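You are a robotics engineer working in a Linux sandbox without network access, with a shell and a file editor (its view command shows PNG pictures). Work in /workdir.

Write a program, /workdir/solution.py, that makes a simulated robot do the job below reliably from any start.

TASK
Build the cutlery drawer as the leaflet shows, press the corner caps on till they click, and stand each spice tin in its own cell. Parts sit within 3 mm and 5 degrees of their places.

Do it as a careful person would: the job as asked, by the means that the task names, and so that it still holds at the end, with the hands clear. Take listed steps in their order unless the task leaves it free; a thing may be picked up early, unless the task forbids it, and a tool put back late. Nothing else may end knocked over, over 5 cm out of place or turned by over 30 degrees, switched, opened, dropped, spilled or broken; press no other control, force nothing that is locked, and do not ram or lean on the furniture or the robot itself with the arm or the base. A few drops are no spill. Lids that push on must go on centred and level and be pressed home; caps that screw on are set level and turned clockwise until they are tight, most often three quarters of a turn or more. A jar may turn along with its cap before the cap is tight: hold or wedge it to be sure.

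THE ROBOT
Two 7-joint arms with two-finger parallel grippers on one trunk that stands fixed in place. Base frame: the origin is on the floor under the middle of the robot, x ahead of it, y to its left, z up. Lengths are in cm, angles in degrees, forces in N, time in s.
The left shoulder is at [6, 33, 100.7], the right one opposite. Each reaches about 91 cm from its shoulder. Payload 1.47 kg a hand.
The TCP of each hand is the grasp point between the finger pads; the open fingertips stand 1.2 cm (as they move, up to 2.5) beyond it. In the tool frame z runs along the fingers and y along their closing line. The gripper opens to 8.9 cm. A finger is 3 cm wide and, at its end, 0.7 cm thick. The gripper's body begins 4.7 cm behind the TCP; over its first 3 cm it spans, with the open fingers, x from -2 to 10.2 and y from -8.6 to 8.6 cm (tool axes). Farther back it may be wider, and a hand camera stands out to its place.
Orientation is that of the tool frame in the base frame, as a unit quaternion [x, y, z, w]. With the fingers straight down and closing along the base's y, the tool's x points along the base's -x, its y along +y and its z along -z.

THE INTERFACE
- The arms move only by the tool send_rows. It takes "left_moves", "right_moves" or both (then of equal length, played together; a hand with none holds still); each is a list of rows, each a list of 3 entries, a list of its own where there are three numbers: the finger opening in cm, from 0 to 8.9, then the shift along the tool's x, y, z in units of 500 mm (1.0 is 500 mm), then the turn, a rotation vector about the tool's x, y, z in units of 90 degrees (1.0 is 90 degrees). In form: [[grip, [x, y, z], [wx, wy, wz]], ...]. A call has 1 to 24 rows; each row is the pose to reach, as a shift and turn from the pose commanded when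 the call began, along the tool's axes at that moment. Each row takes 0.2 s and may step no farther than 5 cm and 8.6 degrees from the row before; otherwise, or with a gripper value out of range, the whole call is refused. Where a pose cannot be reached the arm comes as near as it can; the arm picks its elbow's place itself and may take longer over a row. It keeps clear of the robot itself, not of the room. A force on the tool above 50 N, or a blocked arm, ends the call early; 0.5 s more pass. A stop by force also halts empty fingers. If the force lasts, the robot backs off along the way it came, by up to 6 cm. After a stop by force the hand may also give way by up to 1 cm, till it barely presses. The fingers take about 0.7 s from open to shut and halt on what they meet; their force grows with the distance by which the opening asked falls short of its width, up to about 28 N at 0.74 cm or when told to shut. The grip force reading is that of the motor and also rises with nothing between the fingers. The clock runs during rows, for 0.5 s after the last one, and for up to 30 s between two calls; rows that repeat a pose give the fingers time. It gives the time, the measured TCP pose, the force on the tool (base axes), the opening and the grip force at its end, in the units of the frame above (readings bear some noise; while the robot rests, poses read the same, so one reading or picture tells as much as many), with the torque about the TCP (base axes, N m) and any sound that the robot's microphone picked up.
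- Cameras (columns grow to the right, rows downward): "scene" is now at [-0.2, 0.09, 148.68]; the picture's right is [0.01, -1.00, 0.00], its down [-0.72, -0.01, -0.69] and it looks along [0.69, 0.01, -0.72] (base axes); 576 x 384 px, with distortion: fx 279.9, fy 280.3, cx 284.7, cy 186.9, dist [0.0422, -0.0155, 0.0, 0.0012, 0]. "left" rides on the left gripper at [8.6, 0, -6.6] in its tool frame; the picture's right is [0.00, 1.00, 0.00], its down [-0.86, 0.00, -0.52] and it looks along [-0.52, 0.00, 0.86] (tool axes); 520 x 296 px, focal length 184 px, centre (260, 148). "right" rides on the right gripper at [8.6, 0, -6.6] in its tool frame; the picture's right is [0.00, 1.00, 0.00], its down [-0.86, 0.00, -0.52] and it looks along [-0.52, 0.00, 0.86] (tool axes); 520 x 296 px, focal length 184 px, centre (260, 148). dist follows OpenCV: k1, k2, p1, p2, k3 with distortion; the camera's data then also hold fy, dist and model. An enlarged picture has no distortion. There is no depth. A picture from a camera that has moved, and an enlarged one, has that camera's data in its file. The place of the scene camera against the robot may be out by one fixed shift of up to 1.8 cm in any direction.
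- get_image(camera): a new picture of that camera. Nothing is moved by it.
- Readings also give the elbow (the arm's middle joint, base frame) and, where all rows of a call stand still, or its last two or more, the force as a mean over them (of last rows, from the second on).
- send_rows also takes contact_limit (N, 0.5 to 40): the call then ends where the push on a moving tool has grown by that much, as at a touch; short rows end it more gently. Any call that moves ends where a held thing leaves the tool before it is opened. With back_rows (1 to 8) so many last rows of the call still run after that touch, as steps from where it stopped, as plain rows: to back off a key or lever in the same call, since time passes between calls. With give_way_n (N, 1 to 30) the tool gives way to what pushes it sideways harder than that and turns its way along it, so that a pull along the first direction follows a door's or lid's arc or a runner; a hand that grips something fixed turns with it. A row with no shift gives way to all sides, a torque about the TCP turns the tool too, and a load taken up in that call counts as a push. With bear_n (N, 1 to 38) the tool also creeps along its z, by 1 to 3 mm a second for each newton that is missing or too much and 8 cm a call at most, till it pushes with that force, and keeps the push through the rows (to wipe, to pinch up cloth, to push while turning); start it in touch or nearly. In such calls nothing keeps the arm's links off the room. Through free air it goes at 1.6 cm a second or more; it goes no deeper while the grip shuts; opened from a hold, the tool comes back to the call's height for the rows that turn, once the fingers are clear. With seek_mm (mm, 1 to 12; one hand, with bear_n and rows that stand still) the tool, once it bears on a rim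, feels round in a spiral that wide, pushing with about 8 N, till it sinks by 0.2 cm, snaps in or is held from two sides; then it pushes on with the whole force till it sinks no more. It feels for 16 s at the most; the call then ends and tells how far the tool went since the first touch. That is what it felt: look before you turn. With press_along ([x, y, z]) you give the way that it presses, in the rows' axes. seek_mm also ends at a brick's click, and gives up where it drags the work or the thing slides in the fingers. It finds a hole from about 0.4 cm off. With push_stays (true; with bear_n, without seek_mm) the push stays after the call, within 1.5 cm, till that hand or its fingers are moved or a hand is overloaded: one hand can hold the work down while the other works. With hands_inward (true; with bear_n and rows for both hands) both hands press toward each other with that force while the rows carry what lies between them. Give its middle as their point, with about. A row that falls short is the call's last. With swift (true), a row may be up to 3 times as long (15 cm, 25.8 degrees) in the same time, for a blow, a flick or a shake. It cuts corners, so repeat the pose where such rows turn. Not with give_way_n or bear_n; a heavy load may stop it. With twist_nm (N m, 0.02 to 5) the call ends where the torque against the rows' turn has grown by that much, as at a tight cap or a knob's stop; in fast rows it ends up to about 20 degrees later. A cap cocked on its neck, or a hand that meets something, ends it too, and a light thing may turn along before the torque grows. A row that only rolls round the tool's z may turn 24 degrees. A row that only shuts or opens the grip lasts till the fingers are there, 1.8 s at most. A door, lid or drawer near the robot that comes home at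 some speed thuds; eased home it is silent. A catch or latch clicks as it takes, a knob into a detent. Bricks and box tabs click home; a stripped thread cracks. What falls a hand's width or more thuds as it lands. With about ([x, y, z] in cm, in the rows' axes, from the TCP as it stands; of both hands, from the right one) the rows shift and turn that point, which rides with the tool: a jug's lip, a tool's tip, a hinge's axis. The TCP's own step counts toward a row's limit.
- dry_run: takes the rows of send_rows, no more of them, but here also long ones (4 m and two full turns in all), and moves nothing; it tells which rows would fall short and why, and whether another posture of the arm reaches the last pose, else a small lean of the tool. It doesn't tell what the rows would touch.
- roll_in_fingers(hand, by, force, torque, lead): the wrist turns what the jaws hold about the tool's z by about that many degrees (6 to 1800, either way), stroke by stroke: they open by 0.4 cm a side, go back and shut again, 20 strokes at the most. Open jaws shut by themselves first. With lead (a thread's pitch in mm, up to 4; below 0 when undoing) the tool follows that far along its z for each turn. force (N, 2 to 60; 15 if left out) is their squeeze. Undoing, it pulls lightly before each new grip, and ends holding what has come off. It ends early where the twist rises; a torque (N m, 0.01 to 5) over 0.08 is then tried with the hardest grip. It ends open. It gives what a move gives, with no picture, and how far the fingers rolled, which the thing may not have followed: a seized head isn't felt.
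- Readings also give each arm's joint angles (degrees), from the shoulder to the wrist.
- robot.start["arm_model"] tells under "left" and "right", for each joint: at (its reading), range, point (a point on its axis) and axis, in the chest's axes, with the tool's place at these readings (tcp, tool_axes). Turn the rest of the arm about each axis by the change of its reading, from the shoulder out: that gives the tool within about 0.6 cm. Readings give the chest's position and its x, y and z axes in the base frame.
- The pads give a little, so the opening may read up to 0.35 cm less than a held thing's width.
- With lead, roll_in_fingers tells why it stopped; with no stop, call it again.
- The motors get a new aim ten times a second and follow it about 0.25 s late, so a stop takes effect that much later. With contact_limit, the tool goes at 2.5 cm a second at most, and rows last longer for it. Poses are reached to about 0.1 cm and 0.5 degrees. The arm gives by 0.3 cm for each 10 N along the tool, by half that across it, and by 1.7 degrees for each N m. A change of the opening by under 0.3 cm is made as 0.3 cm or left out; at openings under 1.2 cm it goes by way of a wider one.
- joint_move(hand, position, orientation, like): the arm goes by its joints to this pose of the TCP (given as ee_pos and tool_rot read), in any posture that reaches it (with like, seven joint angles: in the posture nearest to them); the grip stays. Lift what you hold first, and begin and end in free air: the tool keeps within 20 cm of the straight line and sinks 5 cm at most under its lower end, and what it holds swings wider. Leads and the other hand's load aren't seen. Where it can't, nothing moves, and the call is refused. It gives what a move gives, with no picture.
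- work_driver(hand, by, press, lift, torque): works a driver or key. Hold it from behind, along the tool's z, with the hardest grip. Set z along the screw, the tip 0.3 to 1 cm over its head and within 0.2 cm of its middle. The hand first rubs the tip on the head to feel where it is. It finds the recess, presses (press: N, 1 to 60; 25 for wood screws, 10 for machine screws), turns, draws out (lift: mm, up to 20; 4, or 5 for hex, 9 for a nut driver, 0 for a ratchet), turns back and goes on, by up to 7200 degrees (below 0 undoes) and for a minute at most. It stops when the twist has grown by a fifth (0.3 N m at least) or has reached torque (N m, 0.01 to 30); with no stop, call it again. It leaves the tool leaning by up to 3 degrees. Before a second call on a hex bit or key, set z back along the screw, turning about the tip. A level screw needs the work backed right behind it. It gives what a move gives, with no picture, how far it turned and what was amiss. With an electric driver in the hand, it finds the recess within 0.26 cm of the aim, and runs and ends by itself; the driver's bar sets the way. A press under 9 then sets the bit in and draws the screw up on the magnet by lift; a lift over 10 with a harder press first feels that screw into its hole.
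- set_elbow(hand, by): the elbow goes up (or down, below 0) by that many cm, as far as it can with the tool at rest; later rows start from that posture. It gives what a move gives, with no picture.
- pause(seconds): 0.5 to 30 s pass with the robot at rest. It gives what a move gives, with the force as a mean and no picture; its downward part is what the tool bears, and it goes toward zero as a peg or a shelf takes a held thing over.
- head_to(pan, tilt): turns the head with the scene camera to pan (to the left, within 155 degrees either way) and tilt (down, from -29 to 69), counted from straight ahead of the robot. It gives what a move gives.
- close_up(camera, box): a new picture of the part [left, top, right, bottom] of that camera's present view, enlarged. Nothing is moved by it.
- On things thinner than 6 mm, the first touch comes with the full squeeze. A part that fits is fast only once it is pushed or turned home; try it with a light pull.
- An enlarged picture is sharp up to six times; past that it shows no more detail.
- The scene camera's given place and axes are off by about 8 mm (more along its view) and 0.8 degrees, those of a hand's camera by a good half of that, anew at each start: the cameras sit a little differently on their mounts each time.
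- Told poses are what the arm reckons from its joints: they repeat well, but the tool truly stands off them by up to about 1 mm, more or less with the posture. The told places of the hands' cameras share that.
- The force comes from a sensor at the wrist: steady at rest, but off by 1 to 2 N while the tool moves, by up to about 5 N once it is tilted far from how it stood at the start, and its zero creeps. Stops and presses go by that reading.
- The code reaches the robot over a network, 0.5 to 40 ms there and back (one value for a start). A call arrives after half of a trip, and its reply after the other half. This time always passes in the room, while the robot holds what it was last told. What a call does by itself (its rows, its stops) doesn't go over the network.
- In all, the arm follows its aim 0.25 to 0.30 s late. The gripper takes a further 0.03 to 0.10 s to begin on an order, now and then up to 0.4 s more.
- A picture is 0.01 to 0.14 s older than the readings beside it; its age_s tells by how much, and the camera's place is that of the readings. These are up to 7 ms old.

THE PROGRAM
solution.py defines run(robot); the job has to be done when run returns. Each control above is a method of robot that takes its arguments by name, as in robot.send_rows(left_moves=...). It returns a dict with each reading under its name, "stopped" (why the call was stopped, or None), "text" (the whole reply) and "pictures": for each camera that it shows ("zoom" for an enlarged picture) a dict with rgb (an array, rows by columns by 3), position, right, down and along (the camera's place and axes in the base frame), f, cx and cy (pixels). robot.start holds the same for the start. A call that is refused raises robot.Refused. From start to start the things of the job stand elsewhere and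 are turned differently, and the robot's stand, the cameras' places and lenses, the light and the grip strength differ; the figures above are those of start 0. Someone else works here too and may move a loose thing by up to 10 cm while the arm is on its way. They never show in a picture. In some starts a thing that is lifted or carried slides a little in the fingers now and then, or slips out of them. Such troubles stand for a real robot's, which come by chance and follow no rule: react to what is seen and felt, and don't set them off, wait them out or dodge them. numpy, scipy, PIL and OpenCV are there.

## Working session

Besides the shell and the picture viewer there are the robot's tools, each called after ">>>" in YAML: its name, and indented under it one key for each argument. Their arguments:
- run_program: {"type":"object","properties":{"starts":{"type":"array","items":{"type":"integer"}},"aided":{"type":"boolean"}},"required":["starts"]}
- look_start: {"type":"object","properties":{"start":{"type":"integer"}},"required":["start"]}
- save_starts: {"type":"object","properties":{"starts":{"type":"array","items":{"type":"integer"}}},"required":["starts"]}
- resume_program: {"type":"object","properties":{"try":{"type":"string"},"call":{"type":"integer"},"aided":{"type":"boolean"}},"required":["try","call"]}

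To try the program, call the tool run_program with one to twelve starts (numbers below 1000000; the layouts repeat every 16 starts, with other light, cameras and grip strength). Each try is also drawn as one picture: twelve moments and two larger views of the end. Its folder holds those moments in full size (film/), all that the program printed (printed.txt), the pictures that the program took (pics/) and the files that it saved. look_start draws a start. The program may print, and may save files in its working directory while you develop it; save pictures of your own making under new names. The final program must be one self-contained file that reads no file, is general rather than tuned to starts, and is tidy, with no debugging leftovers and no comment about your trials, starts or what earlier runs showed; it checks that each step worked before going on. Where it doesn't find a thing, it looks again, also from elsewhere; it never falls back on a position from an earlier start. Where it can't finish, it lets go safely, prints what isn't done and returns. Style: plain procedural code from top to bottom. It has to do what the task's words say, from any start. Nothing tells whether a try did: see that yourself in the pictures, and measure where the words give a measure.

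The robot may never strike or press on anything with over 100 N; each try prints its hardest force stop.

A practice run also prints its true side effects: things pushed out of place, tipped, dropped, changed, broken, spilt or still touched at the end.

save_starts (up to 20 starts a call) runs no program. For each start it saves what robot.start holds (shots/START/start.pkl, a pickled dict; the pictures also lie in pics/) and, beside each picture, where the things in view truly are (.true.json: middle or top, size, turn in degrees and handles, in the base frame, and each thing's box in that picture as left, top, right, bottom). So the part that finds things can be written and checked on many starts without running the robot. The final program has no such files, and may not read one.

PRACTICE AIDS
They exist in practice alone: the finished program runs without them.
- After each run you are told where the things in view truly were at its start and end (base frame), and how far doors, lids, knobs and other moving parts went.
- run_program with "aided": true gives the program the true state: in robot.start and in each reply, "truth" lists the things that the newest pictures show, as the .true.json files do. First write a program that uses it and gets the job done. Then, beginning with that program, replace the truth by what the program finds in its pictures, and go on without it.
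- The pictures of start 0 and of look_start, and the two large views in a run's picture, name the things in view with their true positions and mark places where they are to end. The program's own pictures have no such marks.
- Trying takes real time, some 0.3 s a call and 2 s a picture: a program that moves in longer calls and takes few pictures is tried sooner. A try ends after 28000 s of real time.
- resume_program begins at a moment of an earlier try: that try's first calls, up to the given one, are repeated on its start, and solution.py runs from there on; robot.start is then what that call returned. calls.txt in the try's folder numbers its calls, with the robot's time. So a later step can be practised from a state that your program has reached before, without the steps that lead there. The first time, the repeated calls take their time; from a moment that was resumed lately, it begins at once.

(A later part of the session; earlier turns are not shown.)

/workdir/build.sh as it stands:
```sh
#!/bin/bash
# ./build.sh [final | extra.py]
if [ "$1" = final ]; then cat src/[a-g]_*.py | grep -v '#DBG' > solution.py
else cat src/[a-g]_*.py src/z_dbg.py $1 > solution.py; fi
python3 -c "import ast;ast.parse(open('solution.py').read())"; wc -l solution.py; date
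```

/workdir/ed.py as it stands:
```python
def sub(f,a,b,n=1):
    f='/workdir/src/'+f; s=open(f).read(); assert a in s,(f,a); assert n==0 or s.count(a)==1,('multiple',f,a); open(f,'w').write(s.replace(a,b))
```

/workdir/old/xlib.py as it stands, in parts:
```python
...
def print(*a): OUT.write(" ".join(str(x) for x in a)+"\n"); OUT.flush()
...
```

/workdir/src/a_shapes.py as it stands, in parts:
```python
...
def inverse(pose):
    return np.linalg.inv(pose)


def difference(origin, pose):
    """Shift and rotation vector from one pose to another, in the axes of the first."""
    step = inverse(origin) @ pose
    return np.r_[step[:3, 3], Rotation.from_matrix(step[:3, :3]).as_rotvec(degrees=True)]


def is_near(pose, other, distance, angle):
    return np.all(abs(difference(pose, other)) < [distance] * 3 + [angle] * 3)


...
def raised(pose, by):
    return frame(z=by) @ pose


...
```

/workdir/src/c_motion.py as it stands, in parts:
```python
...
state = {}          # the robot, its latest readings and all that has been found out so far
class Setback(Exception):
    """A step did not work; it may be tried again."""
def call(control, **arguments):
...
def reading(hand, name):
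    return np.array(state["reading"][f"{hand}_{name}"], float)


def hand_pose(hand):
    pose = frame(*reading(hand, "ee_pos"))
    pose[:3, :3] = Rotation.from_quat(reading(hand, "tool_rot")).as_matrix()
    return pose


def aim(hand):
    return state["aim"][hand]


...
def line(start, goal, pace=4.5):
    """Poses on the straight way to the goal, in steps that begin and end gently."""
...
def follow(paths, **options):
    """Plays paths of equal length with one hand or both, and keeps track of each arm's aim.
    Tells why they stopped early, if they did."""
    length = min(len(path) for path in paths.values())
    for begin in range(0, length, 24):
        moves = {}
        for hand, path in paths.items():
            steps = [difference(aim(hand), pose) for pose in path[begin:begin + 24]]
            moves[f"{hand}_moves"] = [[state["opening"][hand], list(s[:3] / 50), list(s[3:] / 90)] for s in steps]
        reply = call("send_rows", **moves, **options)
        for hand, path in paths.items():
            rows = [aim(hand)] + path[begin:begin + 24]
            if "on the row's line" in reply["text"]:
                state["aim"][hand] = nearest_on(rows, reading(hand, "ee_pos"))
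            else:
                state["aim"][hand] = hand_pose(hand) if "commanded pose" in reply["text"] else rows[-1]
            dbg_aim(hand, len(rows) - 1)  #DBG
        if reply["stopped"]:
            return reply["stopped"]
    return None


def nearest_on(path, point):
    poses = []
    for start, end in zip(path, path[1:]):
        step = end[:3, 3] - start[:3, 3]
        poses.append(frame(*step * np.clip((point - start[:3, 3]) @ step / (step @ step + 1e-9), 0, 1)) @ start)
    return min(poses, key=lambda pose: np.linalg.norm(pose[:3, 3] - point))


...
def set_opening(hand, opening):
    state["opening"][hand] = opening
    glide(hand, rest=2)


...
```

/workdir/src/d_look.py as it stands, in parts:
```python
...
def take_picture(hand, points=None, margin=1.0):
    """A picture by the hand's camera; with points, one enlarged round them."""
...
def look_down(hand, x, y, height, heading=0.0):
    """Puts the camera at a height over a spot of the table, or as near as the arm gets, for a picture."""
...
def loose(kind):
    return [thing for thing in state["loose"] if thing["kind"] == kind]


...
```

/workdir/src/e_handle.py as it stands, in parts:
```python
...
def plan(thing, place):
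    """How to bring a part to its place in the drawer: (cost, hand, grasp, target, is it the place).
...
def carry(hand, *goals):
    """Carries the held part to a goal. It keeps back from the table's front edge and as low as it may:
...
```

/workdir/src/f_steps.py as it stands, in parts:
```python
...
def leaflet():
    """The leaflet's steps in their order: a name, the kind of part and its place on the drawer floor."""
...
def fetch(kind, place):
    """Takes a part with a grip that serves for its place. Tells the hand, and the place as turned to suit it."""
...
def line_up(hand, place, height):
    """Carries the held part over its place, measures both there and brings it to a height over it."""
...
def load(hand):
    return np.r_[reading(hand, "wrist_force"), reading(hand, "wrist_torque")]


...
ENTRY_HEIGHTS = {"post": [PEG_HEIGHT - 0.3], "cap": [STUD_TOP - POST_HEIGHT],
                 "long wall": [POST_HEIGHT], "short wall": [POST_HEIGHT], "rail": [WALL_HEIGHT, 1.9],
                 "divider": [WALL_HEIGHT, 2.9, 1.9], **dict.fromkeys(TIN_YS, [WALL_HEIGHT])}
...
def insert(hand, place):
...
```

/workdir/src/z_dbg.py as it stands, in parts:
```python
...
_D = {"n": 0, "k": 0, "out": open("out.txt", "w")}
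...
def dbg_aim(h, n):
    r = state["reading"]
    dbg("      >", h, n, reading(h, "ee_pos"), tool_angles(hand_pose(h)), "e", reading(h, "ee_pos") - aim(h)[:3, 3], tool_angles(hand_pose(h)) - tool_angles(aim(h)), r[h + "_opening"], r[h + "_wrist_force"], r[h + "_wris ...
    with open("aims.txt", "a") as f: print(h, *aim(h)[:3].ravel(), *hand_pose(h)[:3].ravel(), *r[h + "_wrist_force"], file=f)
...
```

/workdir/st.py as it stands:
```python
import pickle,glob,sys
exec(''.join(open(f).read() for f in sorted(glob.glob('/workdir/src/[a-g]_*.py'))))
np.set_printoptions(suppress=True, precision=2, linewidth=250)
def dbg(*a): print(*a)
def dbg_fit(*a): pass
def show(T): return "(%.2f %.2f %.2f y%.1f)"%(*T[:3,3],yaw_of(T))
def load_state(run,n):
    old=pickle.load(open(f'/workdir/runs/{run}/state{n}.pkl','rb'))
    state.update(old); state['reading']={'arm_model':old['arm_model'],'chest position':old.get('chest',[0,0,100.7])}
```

```bash
cd /workdir && python3 - <<'E'
from ed import sub
sub('c_motion.py','''        for hand, path in paths.items():
            rows = [aim(hand)] + path[begin:begin + 24]
            if "on the row's line" in reply["text"]:
                state["aim"][hand] = nearest_on(rows, reading(hand, "ee_pos"))
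            else:
                state["aim"][hand] = hand_pose(hand) if "commanded pose" in reply["text"] else rows[-1]
            dbg_aim(hand, len(rows) - 1)  #DBG
        if reply["stopped"]:
            return reply["stopped"]
''','''        stopped = reply["stopped"]
        for hand, path in paths.items():
            rows = [aim(hand)] + path[begin:begin + 24]
            if "out of reach" in reply["text"] and not is_near(rows[-1], hand_pose(hand), 0.5, 2):
                state["aim"][hand], stopped = hand_pose(hand), "out of reach"
            elif "on the row's line" in reply["text"]:
                state["aim"][hand] = nearest_on(rows, reading(hand, "ee_pos"))
            else:
                state["aim"][hand] = hand_pose(hand) if "commanded pose" in reply["text"] else rows[-1]
            dbg_aim(hand, len(rows) - 1)  #DBG
        if stopped:
            return stopped
''')
E
cat > xdrop.py <<'E'

_move = move
_DROP = {"at": None}
class Dropped(Exception): pass
def move(hand, *goals, **options):
    way = options.get("by_way_of")
    if way and _DROP["at"] is not None:
        path = list(way) + line(way[-1], goals[-1], 3.5)
        k = int(_DROP["at"] * len(path)); _DROP["at"] = None
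        b = max(0, k - 18)
        if b: follow({hand: path[:b]})
        w = state["held"][hand]["width"]; path = path + path[-1:] * 6
        rows = []
        for i in range(b, k + 5):
            s = difference(aim(hand), path[i]); rows.append([0 if i < k else min(8.9, w + 0.6), list(s[:3] / 50), list(s[3:] / 90)])
        call("send_rows", **{hand + "_moves": rows}); state["aim"][hand] = path[k + 4]
        dbg("INJECT", state["held"][hand]["kind"], show(path[k + 2] @ state["held"][hand]["pose"]))
        set_opening(hand, 0)
        raise Setback("the held thing left the tool")
    return _move(hand, *goals, **options)
E
cat xdrop.py > x.py; cat >> x.py <<'E'
def collect(name, kind, place, rng):
    hand, place = fetch(kind, place)
    _DROP["at"] = rng.uniform(0, 0.9)
    try: line_up(hand, place, ENTRY_HEIGHTS[kind][0] + 0.7)
    except Setback: pass
    del state["held"][hand]
    x, y = hand_pose(hand)[:2, 3]; hand = "left" if y > 0 else "right"
    state["hints"] = []
    pics, truth = [], []
    for dx, dy in ((-8, 0), (0, 10), (6, 0), (0, -10)):
        pics.append(look_down(hand, x + dx, y + dy, 31)); truth.append(state["reading"].get("truth"))
        pics.append(take_picture(hand, [x, y, state["table"]], 12))
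    pickle.dump((kind, hand, (x, y), [dict(p, rgb=p["rgb"].astype(np.uint8)) for p in pics], truth, {k: v for k, v in state.items() if k not in ("robot", "reading")}, state["reading"]["arm_model"]), open("drop%d.pkl" % _D["n"], "wb"))
def dbg_resume(steps):
    key = tuple(np.round(state["reading"]["left_ee_pos"], 2)); rng = np.random.default_rng(int(abs(sum(key)) * 100))
    plan_ = pickle.load(open("/workdir/plans.pkl", "rb")); mode = plan_[min(plan_, key=lambda k: np.abs(np.subtract(k, key)).sum())]
    out = steps[:3]
    for m, (name, kind, place) in zip(mode.replace(" ", ""), leaflet()):
        if m == "b": out.append((name, fit_part, name, kind, place))
        if m == "d": out.append((name, collect, name, kind, place, rng))
    return out
E
cat > mkplans.py <<'E'
import pickle,sys,numpy as np
P=eval(sys.argv[1])
pickle.dump({tuple(np.round(pickle.load(open(f'shots/{s}/start.pkl','rb'))['left_ee_pos'],2)):m for s,m in P.items()},open('plans.pkl','wb'))
E
python3 mkplans.py "{0:'dddd -- -- ---- - --- ----',7:'bddd -d -- ---- - --- ----',11:'dbdd d- -- ---- - --- ----',12:'bbbb bd -d ---- - --- ----',13:'bbbb bb d- ---- - --- ----',14:'bbbb bb bd ---- d --- ----',15:'bbbb bb bb dddd d --- ----',3:'bbbb bb bb dddd d --- ----',1:'bbbb bb bb ---- b d-d ----',4:'bbbb bb bb ---- b bdd ----',6:'bbbb bb bb ---- b bbb dddd',10:'bbbb bb bb ---- b bbb dddd'}"
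./build.sh x.py; python3 - <<'E'
import sys; sys.path.insert(0,'/workdir')
from st import *
import st,time
load_state('022_start6',int(sorted(glob.glob('/workdir/runs/022_start6/state9*.pkl'))[0].split('state')[-1][:-4]))
print(list(state['built']),[(t['kind'],show(t['pose'])) for t in state['loose']])
th=loose('paprika')[0]; place=leaflet()[16][2]
c,h,g,t,f=plan(th,place); print(c,h)
state['held'][h]=dict(kind='paprika',pose=inverse(g),width=4.4); state['aim'][h]=raised(th['pose']@g,2)
st.make_room=lambda *a:0; st.correct_aim=lambda *a:0
st.move=lambda h,g,by_way_of,**k:print([show(p@inverse(g0)) for p in by_way_of])
g0=g; t0=time.time(); carry(h,raised(t@g,7.7)); print(time.time()-t0)
E
```

```text
1391 solution.py
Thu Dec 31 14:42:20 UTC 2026
['floor', 'back right post', 'front right post', 'front left post', 'back left post', 'back wall', 'front wall', 'right wall', 'left wall', 'back right cap', 'front right cap', 'front left cap', 'back left cap', 'cross rail', 'left divider', 'middle divider', 'right divider'] [('basil', '(88.00 -31.38 74.00 y-5.5)'), ('paprika', '(72.19 -43.91 74.00 y4.9)'), ('pepper', '(62.97 -43.41 74.00 y-3.5)'), ('turmeric', '(55.51 -43.32 74.00 y3.5)')]
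3.295504831632177 right
['(72.19 -43.91 77.37 y4.9)', '(72.19 -43.91 80.12 y4.9)', '(72.19 -43.91 82.86 y4.9)', '(72.19 -43.91 84.24 y4.9)', '(72.20 -42.52 84.24 y5.4)', '(72.22 -39.76 84.24 y6.3)', '(72.23 -36.99 84.24 y7.2)', '(72.25 -34.22 84.24 y8.2)', '(72.27 -31.46 84.24 y9.1)', '(72.28 -28.69 84.24 y10.1)', '(72.30 -25.93 84.24 y11.0)', '(72.32 -23.16 84.24 y11.9)', '(72.33 -20.40 84.24 y12.9)', '(72.35 -17.63 84.24 y13.8)', '(72.36 -14.87 84.24 y14.8)', '(72.38 -12.10 84.24 y15.7)', '(72.39 -9.34 84.24 y16.6)', '(72.41 -6.57 84.24 y17.6)', '(72.42 -3.81 84.24 y18.5)', '(72.44 -1.04 84.24 y19.4)', '(72.45 1.72 84.24 y20.4)', '(72.47 4.49 84.24 y21.3)', '(72.48 7.25 84.24 y22.3)', '(72.50 10.01 85.56 y23.2)', '(72.50 11.40 85.56 y23.7)']
0.11301589012145996
```

>>> run_program:
  starts: [0,7,11,12,13,14,15,3,1,4,6,10]
  aided: true

```text
start 0: the program ran to its end; ended at 291 s after 244 calls; force stops 0; side effects: cutlery post1 on the floor; picture: runs/023_start0/film.png
truly, at the start (base frame, cm): drawer floor middle [68.7, -1.2, 76.5], turned -91.0 degrees; corner post middle [59.1, 36.0, 77.4], turned -67.0 degrees; corner post middle [63.7, 38.9, 77.4], turned -88.0 degrees; corner post middle [70.5, 38.6, 77.4], turned -84.0 degrees; corner post middle [90.9, 38.1, 77.4], turned -55.0 degrees; long drawer wall middle [69.5, 20.2, 77.4], turned 0.0 degrees; short drawer wall middle [69.5, 28.2, 77.4], turned 0.0 degrees; long drawer wall middle [69.5, 24.2, 77.4], turned 0.0 degrees; short drawer wall middle [69.5, 32.2, 77.4], turned 0.0 degrees; oak cross rail middle [69.5, -22.2, 77.4], turned 0.0 degrees; oak divider middle [69.5, -26.2, 77.4], turned 0.0 degrees; oak divider middle [69.5, -30.2, 77.4], turned 0.0 degrees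; oak divider middle [69.5, -34.2, 77.4], turned 0.0 degrees; paprika tin middle [74.3, -44.8, 78.0], turned -82.0 degrees; turmeric tin middle [63.7, -47.9, 78.0], turned -92.0 degrees; basil tin middle [82.8, -45.6, 78.0], turned -87.0 degrees
truly, at the end (base frame, cm): drawer floor middle [64.9, -1.0, 76.5], turned -81.0 degrees; corner post middle [58.9, -7.1, 79.0], turned -1.0 degrees; corner post middle [46.2, -37.7, 1.3], turned 31.0 degrees; corner post middle [70.2, -5.1, 79.0], turned 144.0 degrees; corner post middle [88.5, 34.0, 77.4], turned -79.0 degrees; long drawer wall middle [69.5, 20.2, 77.4], turned 0.0 degrees; short drawer wall middle [69.6, 28.2, 77.4], turned 0.0 degrees; long drawer wall middle [69.5, 24.2, 77.4], turned 0.0 degrees; short drawer wall middle [69.5, 32.1, 77.4], turned 0.0 degrees; oak cross rail middle [69.5, -22.2, 77.4], turned 0.0 degrees; oak divider middle [69.5, -26.2, 77.4], turned 0.0 degrees; oak divider middle [69.5, -30.2, 77.4], turned 0.0 degrees; oak divider middle [69.5, -34.2, 77.4], turned 0.0 degrees; paprika tin middle [74.3, -44.8, 78.0], turned -82.0 degrees; turmeric tin middle [63.7, -47.9, 78.0], turned -92.0 degrees; basil tin middle [82.8, -45.6, 78.0], turned -87.0 degrees
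The drawer is built and filled.

start 7: the program ran to its end; ended at 331 s after 278 calls; force stops 0; side effects: none; picture: runs/023_start7/film.png
truly, at the start (base frame, cm): drawer floor middle [68.3, -2.4, 76.5], turned -88.0 degrees; corner post middle [52.6, 34.6, 77.4], turned -75.0 degrees; corner post middle [65.6, 38.8, 77.4], turned -116.0 degrees; corner post middle [75.6, 37.6, 77.4], turned -80.0 degrees; corner post middle [84.8, 37.4, 77.4], turned -74.0 degrees; long drawer wall middle [69.5, 20.2, 77.4], turned 0.0 degrees; short drawer wall middle [69.5, 28.2, 77.4], turned 0.0 degrees; long drawer wall middle [69.5, 24.2, 77.4], turned 0.0 degrees; short drawer wall middle [69.5, 32.2, 77.4], turned 0.0 degrees; oak cross rail middle [69.5, -22.2, 77.4], turned 0.0 degrees; oak divider middle [69.5, -26.2, 77.4], turned 0.0 degrees; oak divider middle [69.5, -30.2, 77.4], turned 0.0 degrees; oak divider middle [69.5, -34.2, 77.4], turned 0.0 degrees; paprika tin middle [73.9, -41.8, 78.0], turned -87.0 degrees; turmeric tin middle [58.4, -42.6, 78.0], turned -114.0 degrees; basil tin middle [91.5, -34.9, 78.0], turned -112.0 degrees
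truly, at the end (base frame, cm): drawer floor middle [64.7, -1.1, 76.5], turned -81.0 degrees; corner post middle [53.4, -0.2, 76.9], turned -65.0 degrees; corner post middle [79.5, -13.9, 79.0], turned 99.0 degrees; corner post middle [75.6, 37.6, 77.4], turned -80.0 degrees; corner post middle [67.7, 12.8, 76.9], turned 11.0 degrees; long drawer wall middle [69.9, 16.9, 77.0], turned 5.0 degrees; short drawer wall middle [69.5, 28.2, 77.4], turned 0.0 degrees; long drawer wall middle [69.5, 24.2, 77.4], turned 0.0 degrees; short drawer wall middle [69.5, 32.2, 77.4], turned 0.0 degrees; oak cross rail middle [69.5, -22.2, 77.4], turned 0.0 degrees; oak divider middle [69.5, -26.2, 77.4], turned 0.0 degrees; oak divider middle [69.5, -30.2, 77.4], turned 0.0 degrees; oak divider middle [69.5, -34.2, 77.4], turned 0.0 degrees; paprika tin middle [73.9, -41.8, 78.0], turned -87.0 degrees; turmeric tin middle [58.4, -42.6, 78.0], turned -114.0 degrees; basil tin middle [91.5, -34.9, 78.0], turned -112.0 degrees
The drawer is built and filled.

start 11: the program ran to its end; ended at 410 s after 321 calls; force stops 0; side effects: none; picture: runs/023_start11/film.png
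truly, at the start (base frame, cm): drawer floor middle [66.6, 0.4, 76.5], turned -96.0 degrees; corner post middle [55.3, 36.1, 77.4], turned -56.0 degrees; corner post middle [64.0, 37.9, 77.4], turned -117.0 degrees; corner post middle [76.6, 38.4, 77.4], turned -82.0 degrees; corner post middle [85.5, 38.7, 77.4], turned -65.0 degrees; long drawer wall middle [69.5, 20.2, 77.4], turned 0.0 degrees; short drawer wall middle [69.5, 28.2, 77.4], turned 0.0 degrees; long drawer wall middle [69.5, 24.2, 77.4], turned 0.0 degrees; short drawer wall middle [69.5, 32.2, 77.4], turned 0.0 degrees; oak cross rail middle [69.5, -22.2, 77.4], turned 0.0 degrees; oak divider middle [69.5, -26.2, 77.4], turned 0.0 degrees; oak divider middle [69.5, -30.2, 77.4], turned 0.0 degrees; oak divider middle [69.5, -34.2, 77.4], turned 0.0 degrees; paprika tin middle [73.5, -46.1, 78.0], turned -83.0 degrees; turmeric tin middle [56.2, -40.7, 78.0], turned -108.0 degrees; basil tin middle [89.6, -41.4, 78.0], turned -91.0 degrees
truly, at the end (base frame, cm): drawer floor middle [64.8, -1.0, 76.5], turned -81.0 degrees; corner post middle [54.8, -17.7, 79.0], turned 9.0 degrees; corner post middle [66.3, -6.3, 76.9], turned 71.0 degrees; corner post middle [84.0, 34.2, 75.3], turned -88.0 degrees; corner post middle [69.6, 10.9, 79.0], turned -162.0 degrees; long drawer wall middle [67.1, 0.9, 78.6], turned -81.0 degrees; short drawer wall middle [69.5, 28.2, 77.4], turned 0.0 degrees; long drawer wall middle [69.5, 24.2, 77.4], turned 0.0 degrees; short drawer wall middle [69.5, 32.2, 77.4], turned 0.0 degrees; oak cross rail middle [69.5, -22.2, 77.4], turned 0.0 degrees; oak divider middle [69.5, -26.2, 77.4], turned 0.0 degrees; oak divider middle [69.5, -30.2, 77.4], turned 0.0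 degrees; oak divider middle [69.5, -34.2, 77.4], turned 0.0 degrees; paprika tin middle [73.5, -46.1, 78.0], turned -83.0 degrees; turmeric tin middle [56.2, -40.7, 78.0], turned -108.0 degrees; basil tin middle [89.6, -41.4, 78.0], turned -91.0 degrees
back right post: the post has slid in the fingers
The drawer is built and filled.

start 12: the program ran to its end; ended at 429 s after 343 calls; force stops 0; side effects: none; picture: runs/023_start12/film.png
truly, at the start (base frame, cm): drawer floor middle [66.2, -2.0, 76.5], turned -86.0 degrees; corner post middle [60.4, 38.4, 77.4], turned -58.0 degrees; corner post middle [65.9, 37.3, 77.4], turned -81.0 degrees; corner post middle [86.2, 28.8, 77.4], turned -74.0 degrees; corner post middle [88.5, 39.4, 77.4], turned -107.0 degrees; long drawer wall middle [69.5, 20.2, 77.4], turned 0.0 degrees; short drawer wall middle [69.5, 28.2, 77.4], turned 0.0 degrees; long drawer wall middle [69.5, 24.2, 77.4], turned 0.0 degrees; short drawer wall middle [69.5, 32.2, 77.4], turned 0.0 degrees; oak cross rail middle [69.5, -22.2, 77.4], turned 0.0 degrees; oak divider middle [69.5, -26.2, 77.4], turned 0.0 degrees; oak divider middle [69.5, -30.2, 77.4], turned 0.0 degrees; oak divider middle [69.5, -34.2, 77.4], turned 0.0 degrees; paprika tin middle [73.4, -43.7, 78.0], turned -90.0 degrees; turmeric tin middle [57.3, -44.1, 78.0], turned -121.0 degrees; basil tin middle [85.0, -40.7, 78.0], turned -57.0 degrees
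truly, at the end (base frame, cm): drawer floor middle [64.8, -1.1, 76.5], turned -81.0 degrees; corner post middle [79.4, -14.1, 79.0], turned 98.0 degrees; corner post middle [54.6, -17.9, 79.1], turned 8.0 degrees; corner post middle [50.1, 11.8, 79.0], turned -80.0 degrees; corner post middle [74.9, 15.5, 79.0], turned -174.0 degrees; long drawer wall middle [69.3, 20.2, 77.4], turned 0.0 degrees; short drawer wall middle [69.5, 28.2, 77.4], turned 0.0 degrees; long drawer wall middle [77.2, 0.7, 78.6], turned -81.0 degrees; short drawer wall middle [63.7, 7.5, 76.0], turned 7.0 degrees; oak cross rail middle [69.5, -22.2, 77.4], turned 0.0 degrees; oak divider middle [69.5, -26.2, 77.4], turned 0.0 degrees; oak divider middle [69.5, -30.2, 77.4], turned 0.0 degrees; oak divider middle [69.5, -34.2, 77.4], turned 0.0 degrees; paprika tin middle [73.4, -43.7, 78.0], turned -90.0 degrees; turmeric tin middle [57.3, -44.1, 78.0], turned -121.0 degrees; basil tin middle [85.0, -40.7, 78.0], turned -57.0 degrees
The drawer is built and filled.

start 13: the program ran to its end; ended at 456 s after 364 calls; force stops 0; side effects: none; picture: runs/023_start13/film.png
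truly, at the start (base frame, cm): drawer floor middle [67.0, -1.7, 76.5], turned -92.0 degrees; corner post middle [53.4, 30.0, 77.4], turned -79.0 degrees; corner post middle [69.0, 39.0, 77.4], turned -77.0 degrees; corner post middle [62.2, 37.5, 77.4], turned -75.0 degrees; corner post middle [75.7, 38.0, 77.4], turned -102.0 degrees; long drawer wall middle [69.5, 20.2, 77.4], turned 0.0 degrees; short drawer wall middle [69.5, 28.2, 77.4], turned 0.0 degrees; long drawer wall middle [69.5, 24.2, 77.4], turned 0.0 degrees; short drawer wall middle [69.5, 32.2, 77.4], turned 0.0 degrees; oak cross rail middle [69.5, -22.2, 77.4], turned 0.0 degrees; oak divider middle [69.5, -26.2, 77.4], turned 0.0 degrees; oak divider middle [69.5, -30.2, 77.4], turned 0.0 degrees; oak divider middle [69.5, -34.2, 77.4], turned 0.0 degrees; paprika tin middle [73.0, -46.5, 78.0], turned -98.0 degrees; turmeric tin middle [54.5, -40.8, 78.0], turned -89.0 degrees; pepper tin middle [62.9, -42.7, 78.0], turned -103.0 degrees
truly, at the end (base frame, cm): drawer floor middle [64.9, -1.0, 76.5], turned -81.0 degrees; corner post middle [74.9, 15.8, 79.0], turned -171.0 degrees; corner post middle [50.2, 11.9, 79.0], turned -82.0 degrees; corner post middle [54.9, -17.7, 79.0], turned 9.0 degrees; corner post middle [79.6, -13.8, 79.0], turned 99.0 degrees; long drawer wall middle [52.5, -3.0, 78.6], turned -81.0 degrees; short drawer wall middle [69.5, 28.0, 77.4], turned 0.0 degrees; long drawer wall middle [77.3, 1.0, 78.6], turned -81.0 degrees; short drawer wall middle [71.1, 29.0, 79.2], turned 0.0 degrees; oak cross rail middle [69.5, -22.2, 77.4], turned 0.0 degrees; oak divider middle [69.5, -26.2, 77.4], turned 0.0 degrees; oak divider middle [69.5, -30.2, 77.4], turned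 0.0 degrees; oak divider middle [69.5, -34.2, 77.4], turned 0.0 degrees; paprika tin middle [73.0, -46.5, 78.0], turned -98.0 degrees; turmeric tin middle [54.5, -40.8, 78.0], turned -89.0 degrees; basil tin middle [86.0, -45.6, 78.0], turned -82.0 degrees
drawing the floor near: the drawer is not where it was
The drawer is built and filled.

start 14: the program ran to its end; ended at 525 s after 418 calls; force stops 0; side effects: none; picture: runs/023_start14/film.png
truly, at the start (base frame, cm): drawer floor middle [67.0, -0.8, 76.5], turned -96.0 degrees; corner post middle [56.9, 38.2, 77.4], turned -126.0 degrees; corner post middle [66.1, 39.2, 77.4], turned -91.0 degrees; corner post middle [71.2, 38.7, 77.4], turned -95.0 degrees; corner post middle [85.1, 34.4, 77.4], turned -95.0 degrees; long drawer wall middle [69.5, 20.2, 77.4], turned 0.0 degrees; short drawer wall middle [69.5, 28.2, 77.4], turned 0.0 degrees; long drawer wall middle [69.5, 24.2, 77.4], turned 0.0 degrees; short drawer wall middle [69.5, 32.2, 77.4], turned 0.0 degrees; oak cross rail middle [69.5, -22.2, 77.4], turned 0.0 degrees; oak divider middle [69.5, -26.2, 77.4], turned 0.0 degrees; oak divider middle [69.5, -30.2, 77.4], turned 0.0 degrees; oak divider middle [69.5, -34.2, 77.4], turned 0.0 degrees; paprika tin middle [75.2, -43.2, 78.0], turned -81.0 degrees; turmeric tin middle [59.0, -46.0, 78.0], turned -88.0 degrees; basil tin middle [87.8, -41.0, 78.0], turned -85.0 degrees
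truly, at the end (base frame, cm): drawer floor middle [64.7, -1.2, 76.5], turned -82.0 degrees; corner post middle [50.2, 11.8, 79.0], turned -81.0 degrees; corner post middle [54.5, -17.8, 79.0], turned 8.0 degrees; corner post middle [79.3, -14.2, 79.0], turned 100.0 degrees; corner post middle [75.0, 15.4, 79.0], turned -170.0 degrees; long drawer wall middle [77.1, 0.6, 78.6], turned -82.0 degrees; short drawer wall middle [66.9, -16.0, 78.6], turned 8.0 degrees; long drawer wall middle [52.4, -3.0, 78.6], turned -82.0 degrees; short drawer wall middle [65.7, 18.3, 76.6], turned 9.0 degrees; oak cross rail middle [69.6, -19.4, 76.4], turned 8.0 degrees; oak divider middle [69.5, -26.2, 77.4], turned 0.0 degrees; oak divider middle [69.5, -30.2, 77.4], turned 0.0 degrees; oak divider middle [69.5, -34.2, 77.4], turned 0.0 degrees; paprika tin middle [75.2, -43.2, 78.0], turned -81.0 degrees; turmeric tin middle [59.0, -46.0, 78.0], turned -88.0 degrees; basil tin middle [87.8, -41.0, 78.0], turned -85.0 degrees
The drawer is built and filled.

start 15: the program ran to its end; ended at 704 s after 550 calls; force stops 0; side effects: none; picture: runs/023_start15/film.png
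truly, at the start (base frame, cm): drawer floor middle [68.5, -0.7, 76.5], turned -82.0 degrees; corner post middle [56.1, 38.8, 77.4], turned -77.0 degrees; corner post middle [68.6, 38.0, 77.4], turned -103.0 degrees; corner post middle [77.2, 37.3, 77.4], turned -96.0 degrees; corner post middle [84.7, 30.9, 77.4], turned -105.0 degrees; long drawer wall middle [69.5, 20.2, 77.4], turned 0.0 degrees; short drawer wall middle [69.5, 28.2, 77.4], turned 0.0 degrees; long drawer wall middle [69.5, 24.2, 77.4], turned 0.0 degrees; short drawer wall middle [69.5, 32.2, 77.4], turned 0.0 degrees; oak cross rail middle [69.5, -22.2, 77.4], turned 0.0 degrees; oak divider middle [69.5, -26.2, 77.4], turned 0.0 degrees; oak divider middle [69.5, -30.2, 77.4], turned 0.0 degrees; oak divider middle [69.5, -34.2, 77.4], turned 0.0 degrees; paprika tin middle [72.4, -43.4, 78.0], turned -107.0 degrees; turmeric tin middle [57.6, -43.7, 78.0], turned -77.0 degrees; basil tin middle [84.8, -44.2, 78.0], turned -111.0 degrees
truly, at the end (base frame, cm): drawer floor middle [64.9, -1.0, 76.5], turned -81.0 degrees; corner post middle [54.9, -17.8, 79.0], turned 9.0 degrees; corner post middle [50.2, 11.8, 79.0], turned -81.0 degrees; corner post middle [79.6, -14.0, 79.0], turned 99.0 degrees; corner post middle [75.0, 15.7, 79.0], turned -169.0 degrees; long drawer wall middle [52.6, -3.0, 78.6], turned -81.0 degrees; short drawer wall middle [62.6, 13.7, 78.6], turned 9.0 degrees; long drawer wall middle [77.3, 0.8, 78.6], turned -81.0 degrees; short drawer wall middle [67.3, -15.9, 78.6], turned 9.0 degrees; oak cross rail middle [64.1, -4.3, 79.3], turned 70.0 degrees; oak divider middle [69.5, -26.2, 77.4], turned 0.0 degrees; oak divider middle [69.5, -30.2, 77.4], turned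 0.0 degrees; oak divider middle [69.5, -34.2, 77.4], turned 0.0 degrees; paprika tin middle [72.4, -43.4, 78.0], turned -107.0 degrees; turmeric tin middle [57.6, -43.7, 78.0], turned -77.0 degrees; basil tin middle [84.8, -44.2, 78.0], turned -111.0 degrees
The drawer is built and filled.

start 3: the program ran to its end; ended at 687 s after 546 calls; force stops 0; side effects: none; picture: runs/023_start3/film.png
truly, at the start (base frame, cm): drawer floor middle [65.8, -1.4, 76.5], turned -87.0 degrees; corner post middle [53.5, 31.8, 77.4], turned -58.0 degrees; corner post middle [65.6, 38.0, 77.4], turned -78.0 degrees; corner post middle [76.9, 36.6, 77.4], turned -112.0 degrees; corner post middle [84.7, 38.4, 77.4], turned -114.0 degrees; long drawer wall middle [69.5, 20.2, 77.4], turned 0.0 degrees; short drawer wall middle [69.5, 28.2, 77.4], turned 0.0 degrees; long drawer wall middle [69.5, 24.2, 77.4], turned 0.0 degrees; short drawer wall middle [69.5, 32.2, 77.4], turned 0.0 degrees; oak cross rail middle [69.5, -22.2, 77.4], turned 0.0 degrees; oak divider middle [69.5, -26.2, 77.4], turned 0.0 degrees; oak divider middle [69.5, -30.2, 77.4], turned 0.0 degrees; oak divider middle [69.5, -34.2, 77.4], turned 0.0 degrees; paprika tin middle [71.5, -44.0, 78.0], turned -89.0 degrees; turmeric tin middle [56.0, -42.8, 78.0], turned -114.0 degrees; basil tin middle [78.5, -40.3, 78.0], turned -109.0 degrees
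truly, at the end (base frame, cm): drawer floor middle [64.8, -1.2, 76.5], turned -82.0 degrees; corner post middle [54.7, -17.8, 79.0], turned 8.0 degrees; corner post middle [79.4, -14.2, 79.0], turned 98.0 degrees; corner post middle [50.3, 11.9, 79.0], turned -80.0 degrees; corner post middle [75.1, 15.5, 79.0], turned -172.0 degrees; long drawer wall middle [52.6, -2.9, 78.6], turned -82.0 degrees; short drawer wall middle [62.8, 13.7, 78.6], turned 8.0 degrees; long drawer wall middle [77.3, 0.7, 78.6], turned -82.0 degrees; short drawer wall middle [67.1, -16.0, 78.6], turned 8.0 degrees; oak cross rail middle [64.1, -5.4, 79.5], turned 68.0 degrees; oak divider middle [69.5, -26.2, 77.4], turned 0.0 degrees; oak divider middle [69.5, -30.2, 77.4], turned 0.0 degrees; oak divider middle [69.5, -34.2, 77.4], turned 0.0 degrees; paprika tin middle [71.5, -44.0, 78.0], turned -89.0 degrees; turmeric tin middle [56.0, -42.8, 78.0], turned -114.0 degrees; basil tin middle [78.5, -40.3, 78.0], turned -109.0 degrees
The drawer is built and filled.

start 1: the program ran to its end; ended at 678 s after 531 calls; force stops 0; side effects: none; picture: runs/023_start1/film.png
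truly, at the start (base frame, cm): drawer floor middle [69.3, -1.0, 76.5], turned -80.0 degrees; corner post middle [52.4, 39.1, 77.4], turned -96.0 degrees; corner post middle [53.0, 32.1, 77.4], turned -124.0 degrees; corner post middle [63.3, 37.8, 77.4], turned -122.0 degrees; corner post middle [69.6, 38.6, 77.4], turned -68.0 degrees; long drawer wall middle [69.5, 20.2, 77.4], turned 0.0 degrees; short drawer wall middle [69.5, 28.2, 77.4], turned 0.0 degrees; long drawer wall middle [69.5, 24.2, 77.4], turned 0.0 degrees; short drawer wall middle [70.1, 32.2, 77.4], turned -1.0 degrees; oak cross rail middle [69.5, -22.2, 77.4], turned 0.0 degrees; oak divider middle [69.5, -26.2, 77.4], turned 0.0 degrees; oak divider middle [69.5, -30.2, 77.4], turned 0.0 degrees; oak divider middle [69.7, -34.2, 77.4], turned -1.0 degrees; paprika tin middle [74.5, -46.9, 78.0], turned -68.0 degrees; turmeric tin middle [57.6, -41.7, 78.0], turned -65.0 degrees; basil tin middle [87.1, -31.1, 78.0], turned -79.0 degrees
truly, at the end (base frame, cm): drawer floor middle [64.9, -1.0, 76.5], turned -81.0 degrees; corner post middle [75.0, 15.8, 79.0], turned -173.0 degrees; corner post middle [50.2, 11.9, 79.0], turned -82.0 degrees; corner post middle [79.6, -13.8, 79.0], turned 99.0 degrees; corner post middle [54.9, -17.7, 79.0], turned 10.0 degrees; long drawer wall middle [77.2, 1.0, 78.6], turned -81.0 degrees; short drawer wall middle [62.6, 13.9, 78.6], turned 9.0 degrees; long drawer wall middle [52.5, -2.9, 78.6], turned -81.0 degrees; short drawer wall middle [67.3, -15.7, 78.6], turned 9.0 degrees; oak cross rail middle [71.7, 0.2, 78.6], turned 99.0 degrees; oak divider middle [65.2, -3.9, 83.2], turned 5.0 degrees; oak divider middle [69.5, -30.0, 77.4], turned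 0.0 degrees; oak divider middle [70.5, -30.9, 79.2], turned 0.0 degrees; paprika tin middle [74.5, -46.9, 78.0], turned -68.0 degrees; turmeric tin middle [57.6, -41.7, 78.0], turned -65.0 degrees; basil tin middle [87.1, -31.1, 78.0], turned -79.0 degrees
front wall: it does not go in
The drawer is built and filled.

start 4: the program ran to its end; ended at 644 s after 527 calls; force stops 0; side effects: none; picture: runs/023_start4/film.png
truly, at the start (base frame, cm): drawer floor middle [66.4, -0.8, 76.5], turned -84.0 degrees; corner post middle [53.7, 30.9, 77.4], turned -54.0 degrees; corner post middle [54.0, 36.7, 77.4], turned -86.0 degrees; corner post middle [72.3, 37.5, 77.4], turned -93.0 degrees; corner post middle [92.4, 29.8, 77.4], turned -123.0 degrees; long drawer wall middle [69.5, 20.2, 77.4], turned 0.0 degrees; short drawer wall middle [69.5, 28.2, 77.4], turned 0.0 degrees; long drawer wall middle [69.5, 24.2, 77.4], turned 0.0 degrees; short drawer wall middle [69.5, 32.2, 77.4], turned 0.0 degrees; oak cross rail middle [69.5, -22.2, 77.4], turned 0.0 degrees; oak divider middle [69.5, -26.2, 77.4], turned 0.0 degrees; oak divider middle [69.5, -30.2, 77.4], turned 0.0 degrees; oak divider middle [69.5, -34.2, 77.4], turned 0.0 degrees; paprika tin middle [74.3, -41.2, 78.0], turned -88.0 degrees; turmeric tin middle [58.4, -41.7, 78.0], turned -107.0 degrees; basil tin middle [90.7, -39.8, 78.0], turned -99.0 degrees
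truly, at the end (base frame, cm): drawer floor middle [64.9, -1.0, 76.5], turned -81.0 degrees; corner post middle [54.8, -17.7, 79.0], turned 11.0 degrees; corner post middle [50.2, 12.0, 79.0], turned -81.0 degrees; corner post middle [79.5, -13.9, 79.0], turned 97.0 degrees; corner post middle [75.0, 15.7, 79.0], turned -171.0 degrees; long drawer wall middle [77.2, 0.9, 78.6], turned -81.0 degrees; short drawer wall middle [67.1, -15.7, 78.6], turned 9.0 degrees; long drawer wall middle [52.5, -2.9, 78.6], turned -81.0 degrees; short drawer wall middle [62.6, 13.9, 78.6], turned 9.0 degrees; oak cross rail middle [71.6, 0.1, 78.6], turned 99.0 degrees; oak divider middle [70.7, -21.3, 76.6], turned 7.0 degrees; oak divider middle [69.3, -17.7, 76.9], turned 6.0 degrees; oak divider middle [63.8, 6.4, 78.6], turned 9.0 degrees; paprika tin middle [74.3, -41.2, 78.0], turned -88.0 degrees; turmeric tin middle [58.4, -41.7, 78.0], turned -107.0 degrees; basil tin middle [90.7, -39.8, 78.0], turned -99.0 degrees
The drawer is built and filled.

start 6: the program ran to its end; ended at 898 s after 716 calls; force stops 0; side effects: none; picture: runs/023_start6/film.png
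truly, at the start (base frame, cm): drawer floor middle [68.2, -1.2, 76.5], turned -89.0 degrees; corner post middle [52.9, 34.0, 77.4], turned -109.0 degrees; corner post middle [58.5, 36.5, 77.4], turned -62.0 degrees; corner post middle [75.4, 37.5, 77.4], turned -93.0 degrees; corner post middle [87.3, 35.1, 77.4], turned -65.0 degrees; long drawer wall middle [69.5, 20.2, 77.4], turned 0.0 degrees; short drawer wall middle [69.5, 28.2, 77.4], turned 0.0 degrees; long drawer wall middle [69.5, 24.2, 77.4], turned 0.0 degrees; short drawer wall middle [69.5, 32.2, 77.4], turned 0.0 degrees; oak cross rail middle [69.5, -22.2, 77.4], turned 0.0 degrees; oak divider middle [69.5, -26.2, 77.4], turned 0.0 degrees; oak divider middle [69.5, -30.2, 77.4], turned 0.0 degrees; oak divider middle [69.5, -34.2, 77.4], turned 0.0 degrees; paprika tin middle [72.2, -43.9, 78.0], turned -83.0 degrees; turmeric tin middle [55.5, -43.4, 78.0], turned -125.0 degrees; basil tin middle [88.0, -31.3, 78.0], turned -91.0 degrees
truly, at the end (base frame, cm): drawer floor middle [64.9, -1.0, 76.5], turned -81.0 degrees; corner post middle [50.2, 12.0, 79.0], turned -81.0 degrees; corner post middle [54.8, -17.8, 79.0], turned 9.0 degrees; corner post middle [79.6, -13.9, 79.0], turned 99.0 degrees; corner post middle [74.9, 15.8, 79.0], turned -171.0 degrees; long drawer wall middle [77.3, 1.0, 78.6], turned -81.0 degrees; short drawer wall middle [62.5, 13.9, 78.6], turned 9.0 degrees; long drawer wall middle [52.5, -2.9, 78.6], turned -81.0 degrees; short drawer wall middle [67.3, -15.8, 78.6], turned 9.0 degrees; oak cross rail middle [71.6, 0.1, 78.6], turned 99.0 degrees; oak divider middle [63.7, 6.5, 78.6], turned 9.0 degrees; oak divider middle [64.9, -0.9, 78.6], turned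 9.0 degrees; oak divider middle [66.1, -8.3, 78.6], turned 9.0 degrees; paprika tin middle [72.6, -6.0, 85.6], turned -67.0 degrees; turmeric tin middle [55.7, -24.5, 76.2], turned -85.0 degrees; basil tin middle [86.5, -27.9, 78.0], turned -90.0 degrees
pepper tin: the right arm was stopped: out of reach
pepper tin: the right arm was stopped: out of reach
pepper tin: the right arm was stopped: out of reach
pepper tin: the right arm was stopped: out of reach
pepper tin: the right arm was stopped: out of reach
pepper tin: the right arm was stopped: out of reach
pepper tin: the right arm was stopped: out of reach
Not done: pepper tin

start 10: the program ran to its end; ended at 910 s after 732 calls; force stops 0; side effects: none; picture: runs/023_start10/film.png
truly, at the start (base frame, cm): drawer floor middle [65.0, 0.1, 76.5], turned -91.0 degrees; corner post middle [56.5, 37.8, 77.4], turned -108.0 degrees; corner post middle [65.2, 37.0, 77.4], turned -96.0 degrees; corner post middle [75.8, 38.1, 77.4], turned -76.0 degrees; corner post middle [87.5, 38.7, 77.4], turned -60.0 degrees; long drawer wall middle [69.5, 20.2, 77.4], turned 0.0 degrees; short drawer wall middle [69.5, 28.2, 77.4], turned 0.0 degrees; long drawer wall middle [69.5, 24.2, 77.4], turned 0.0 degrees; short drawer wall middle [69.5, 32.2, 77.4], turned 0.0 degrees; oak cross rail middle [69.5, -22.2, 77.4], turned 0.0 degrees; oak divider middle [69.5, -26.2, 77.4], turned 0.0 degrees; oak divider middle [68.7, -30.2, 77.4], turned -1.0 degrees; oak divider middle [69.5, -34.2, 77.4], turned 0.0 degrees; paprika tin middle [74.5, -44.0, 78.0], turned -78.0 degrees; turmeric tin middle [56.2, -46.6, 78.0], turned -73.0 degrees; basil tin middle [85.5, -45.2, 78.0], turned -86.0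 degrees
truly, at the end (base frame, cm): drawer floor middle [64.8, -1.1, 76.5], turned -81.0 degrees; corner post middle [50.2, 11.8, 79.0], turned -81.0 degrees; corner post middle [54.7, -17.8, 79.0], turned 10.0 degrees; corner post middle [79.4, -13.9, 79.0], turned 97.0 degrees; corner post middle [74.8, 15.7, 79.0], turned -170.0 degrees; long drawer wall middle [77.2, 0.9, 78.6], turned -81.0 degrees; short drawer wall middle [62.5, 13.7, 78.6], turned 9.0 degrees; long drawer wall middle [52.5, -3.0, 78.6], turned -81.0 degrees; short drawer wall middle [67.1, -15.8, 78.6], turned 9.0 degrees; oak cross rail middle [71.5, 0.0, 78.6], turned 99.0 degrees; oak divider middle [64.8, -1.0, 78.6], turned 9.0 degrees; oak divider middle [66.0, -8.4, 78.6], turned 9.0 degrees; oak divider middle [63.7, 6.4, 78.6], turned 9.0 degrees; paprika tin middle [90.2, -18.0, 76.2], turned 180.0 degrees; turmeric tin middle [56.2, -46.6, 78.0], turned -73.0 degrees; basil tin middle [85.5, -45.2, 78.0], turned -86.0 degrees
back wall: it does not go in
back wall: the long wall has slid in the fingers
paprika tin: the right arm was stopped: out of reach
paprika tin: the right arm was stopped: out of reach
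paprika tin: the right arm was stopped: out of reach
paprika tin: the right arm was stopped: out of reach
paprika tin: the right arm was stopped: out of reach
paprika tin: the right arm was stopped: out of reach
paprika tin: the right arm was stopped: out of reach
Not done: paprika tin, turmeric tin, basil tin, pepper tin
```

```bash
cd /workdir
python3 - <<'E'
import pickle,glob,cv2,numpy as np
fs=sorted(glob.glob('runs/023_*/drop*.pkl')); D=[(pickle.load(open(f,'rb')),f) for f in fs]
D.sort(key=lambda d:d[0][0]); ims=[]
for d,f in D:
    im=np.ascontiguousarray(d[3][5]['rgb'][:,80:440,::-1]); im=cv2.resize(im,(252,207),interpolation=cv2.INTER_AREA)
    cv2.putText(im,f[14:-4]+' '+d[0],(2,12),0,.45,(0,0,255),1); ims.append(im)
while len(ims)%7: ims.append(ims[0]*0)
cv2.imwrite('m1.png',np.vstack([np.hstack(ims[i:i+7]) for i in range(0,len(ims),7)])); print(len(D))
E
grep -h 'INJECT' runs/023_*/out.txt | cut -c1-70 | paste - - | column -t -s$'\t'; grep 'left the tool\|SLID\|out of reach,' runs/023_*/out.txt | cut -c1-230 | awk 'NR<9'
```

```text
34
runs/023_start10/out.txt:[243 304s] SLID post 0.42 0.86
runs/023_start10/out.txt:[321 415s] SLID long wall 1.40 0.93
runs/023_start10/out.txt:[497 637s] SLID rail 0.33 0.96
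runs/023_start10/out.txt:[664 829s]    ! send_rows ['right hand out of reach, approached as far as the arm can: row 3 (row 3: the arm is stretched; short by 4.0 cm and 0.0 degrees)']
runs/023_start10/out.txt:[675 841s]    ! send_rows ['right hand out of reach, approached as far as the arm can: row 5 (row 5: the arm is stretched; short by 4.3 cm and 0.0 degrees)']
runs/023_start10/out.txt:[686 854s]    ! send_rows ['right hand out of reach, approached as far as the arm can: row 4 (row 4: the arm is stretched; short by 0.3 cm and 0.0 degrees)']
runs/023_start10/out.txt:[697 868s]    ! send_rows ['right hand out of reach, approached as far as the arm can: row 4 (row 4: the arm is stretched; short by 0.3 cm and 0.0 degrees)']
runs/023_start10/out.txt:[708 881s]    ! send_rows ['right hand out of reach, approached as far as the arm can: row 5 (row 5: the arm is stretched; short by 4.3 cm and 0.0 degrees)']bash: column: command not found
```

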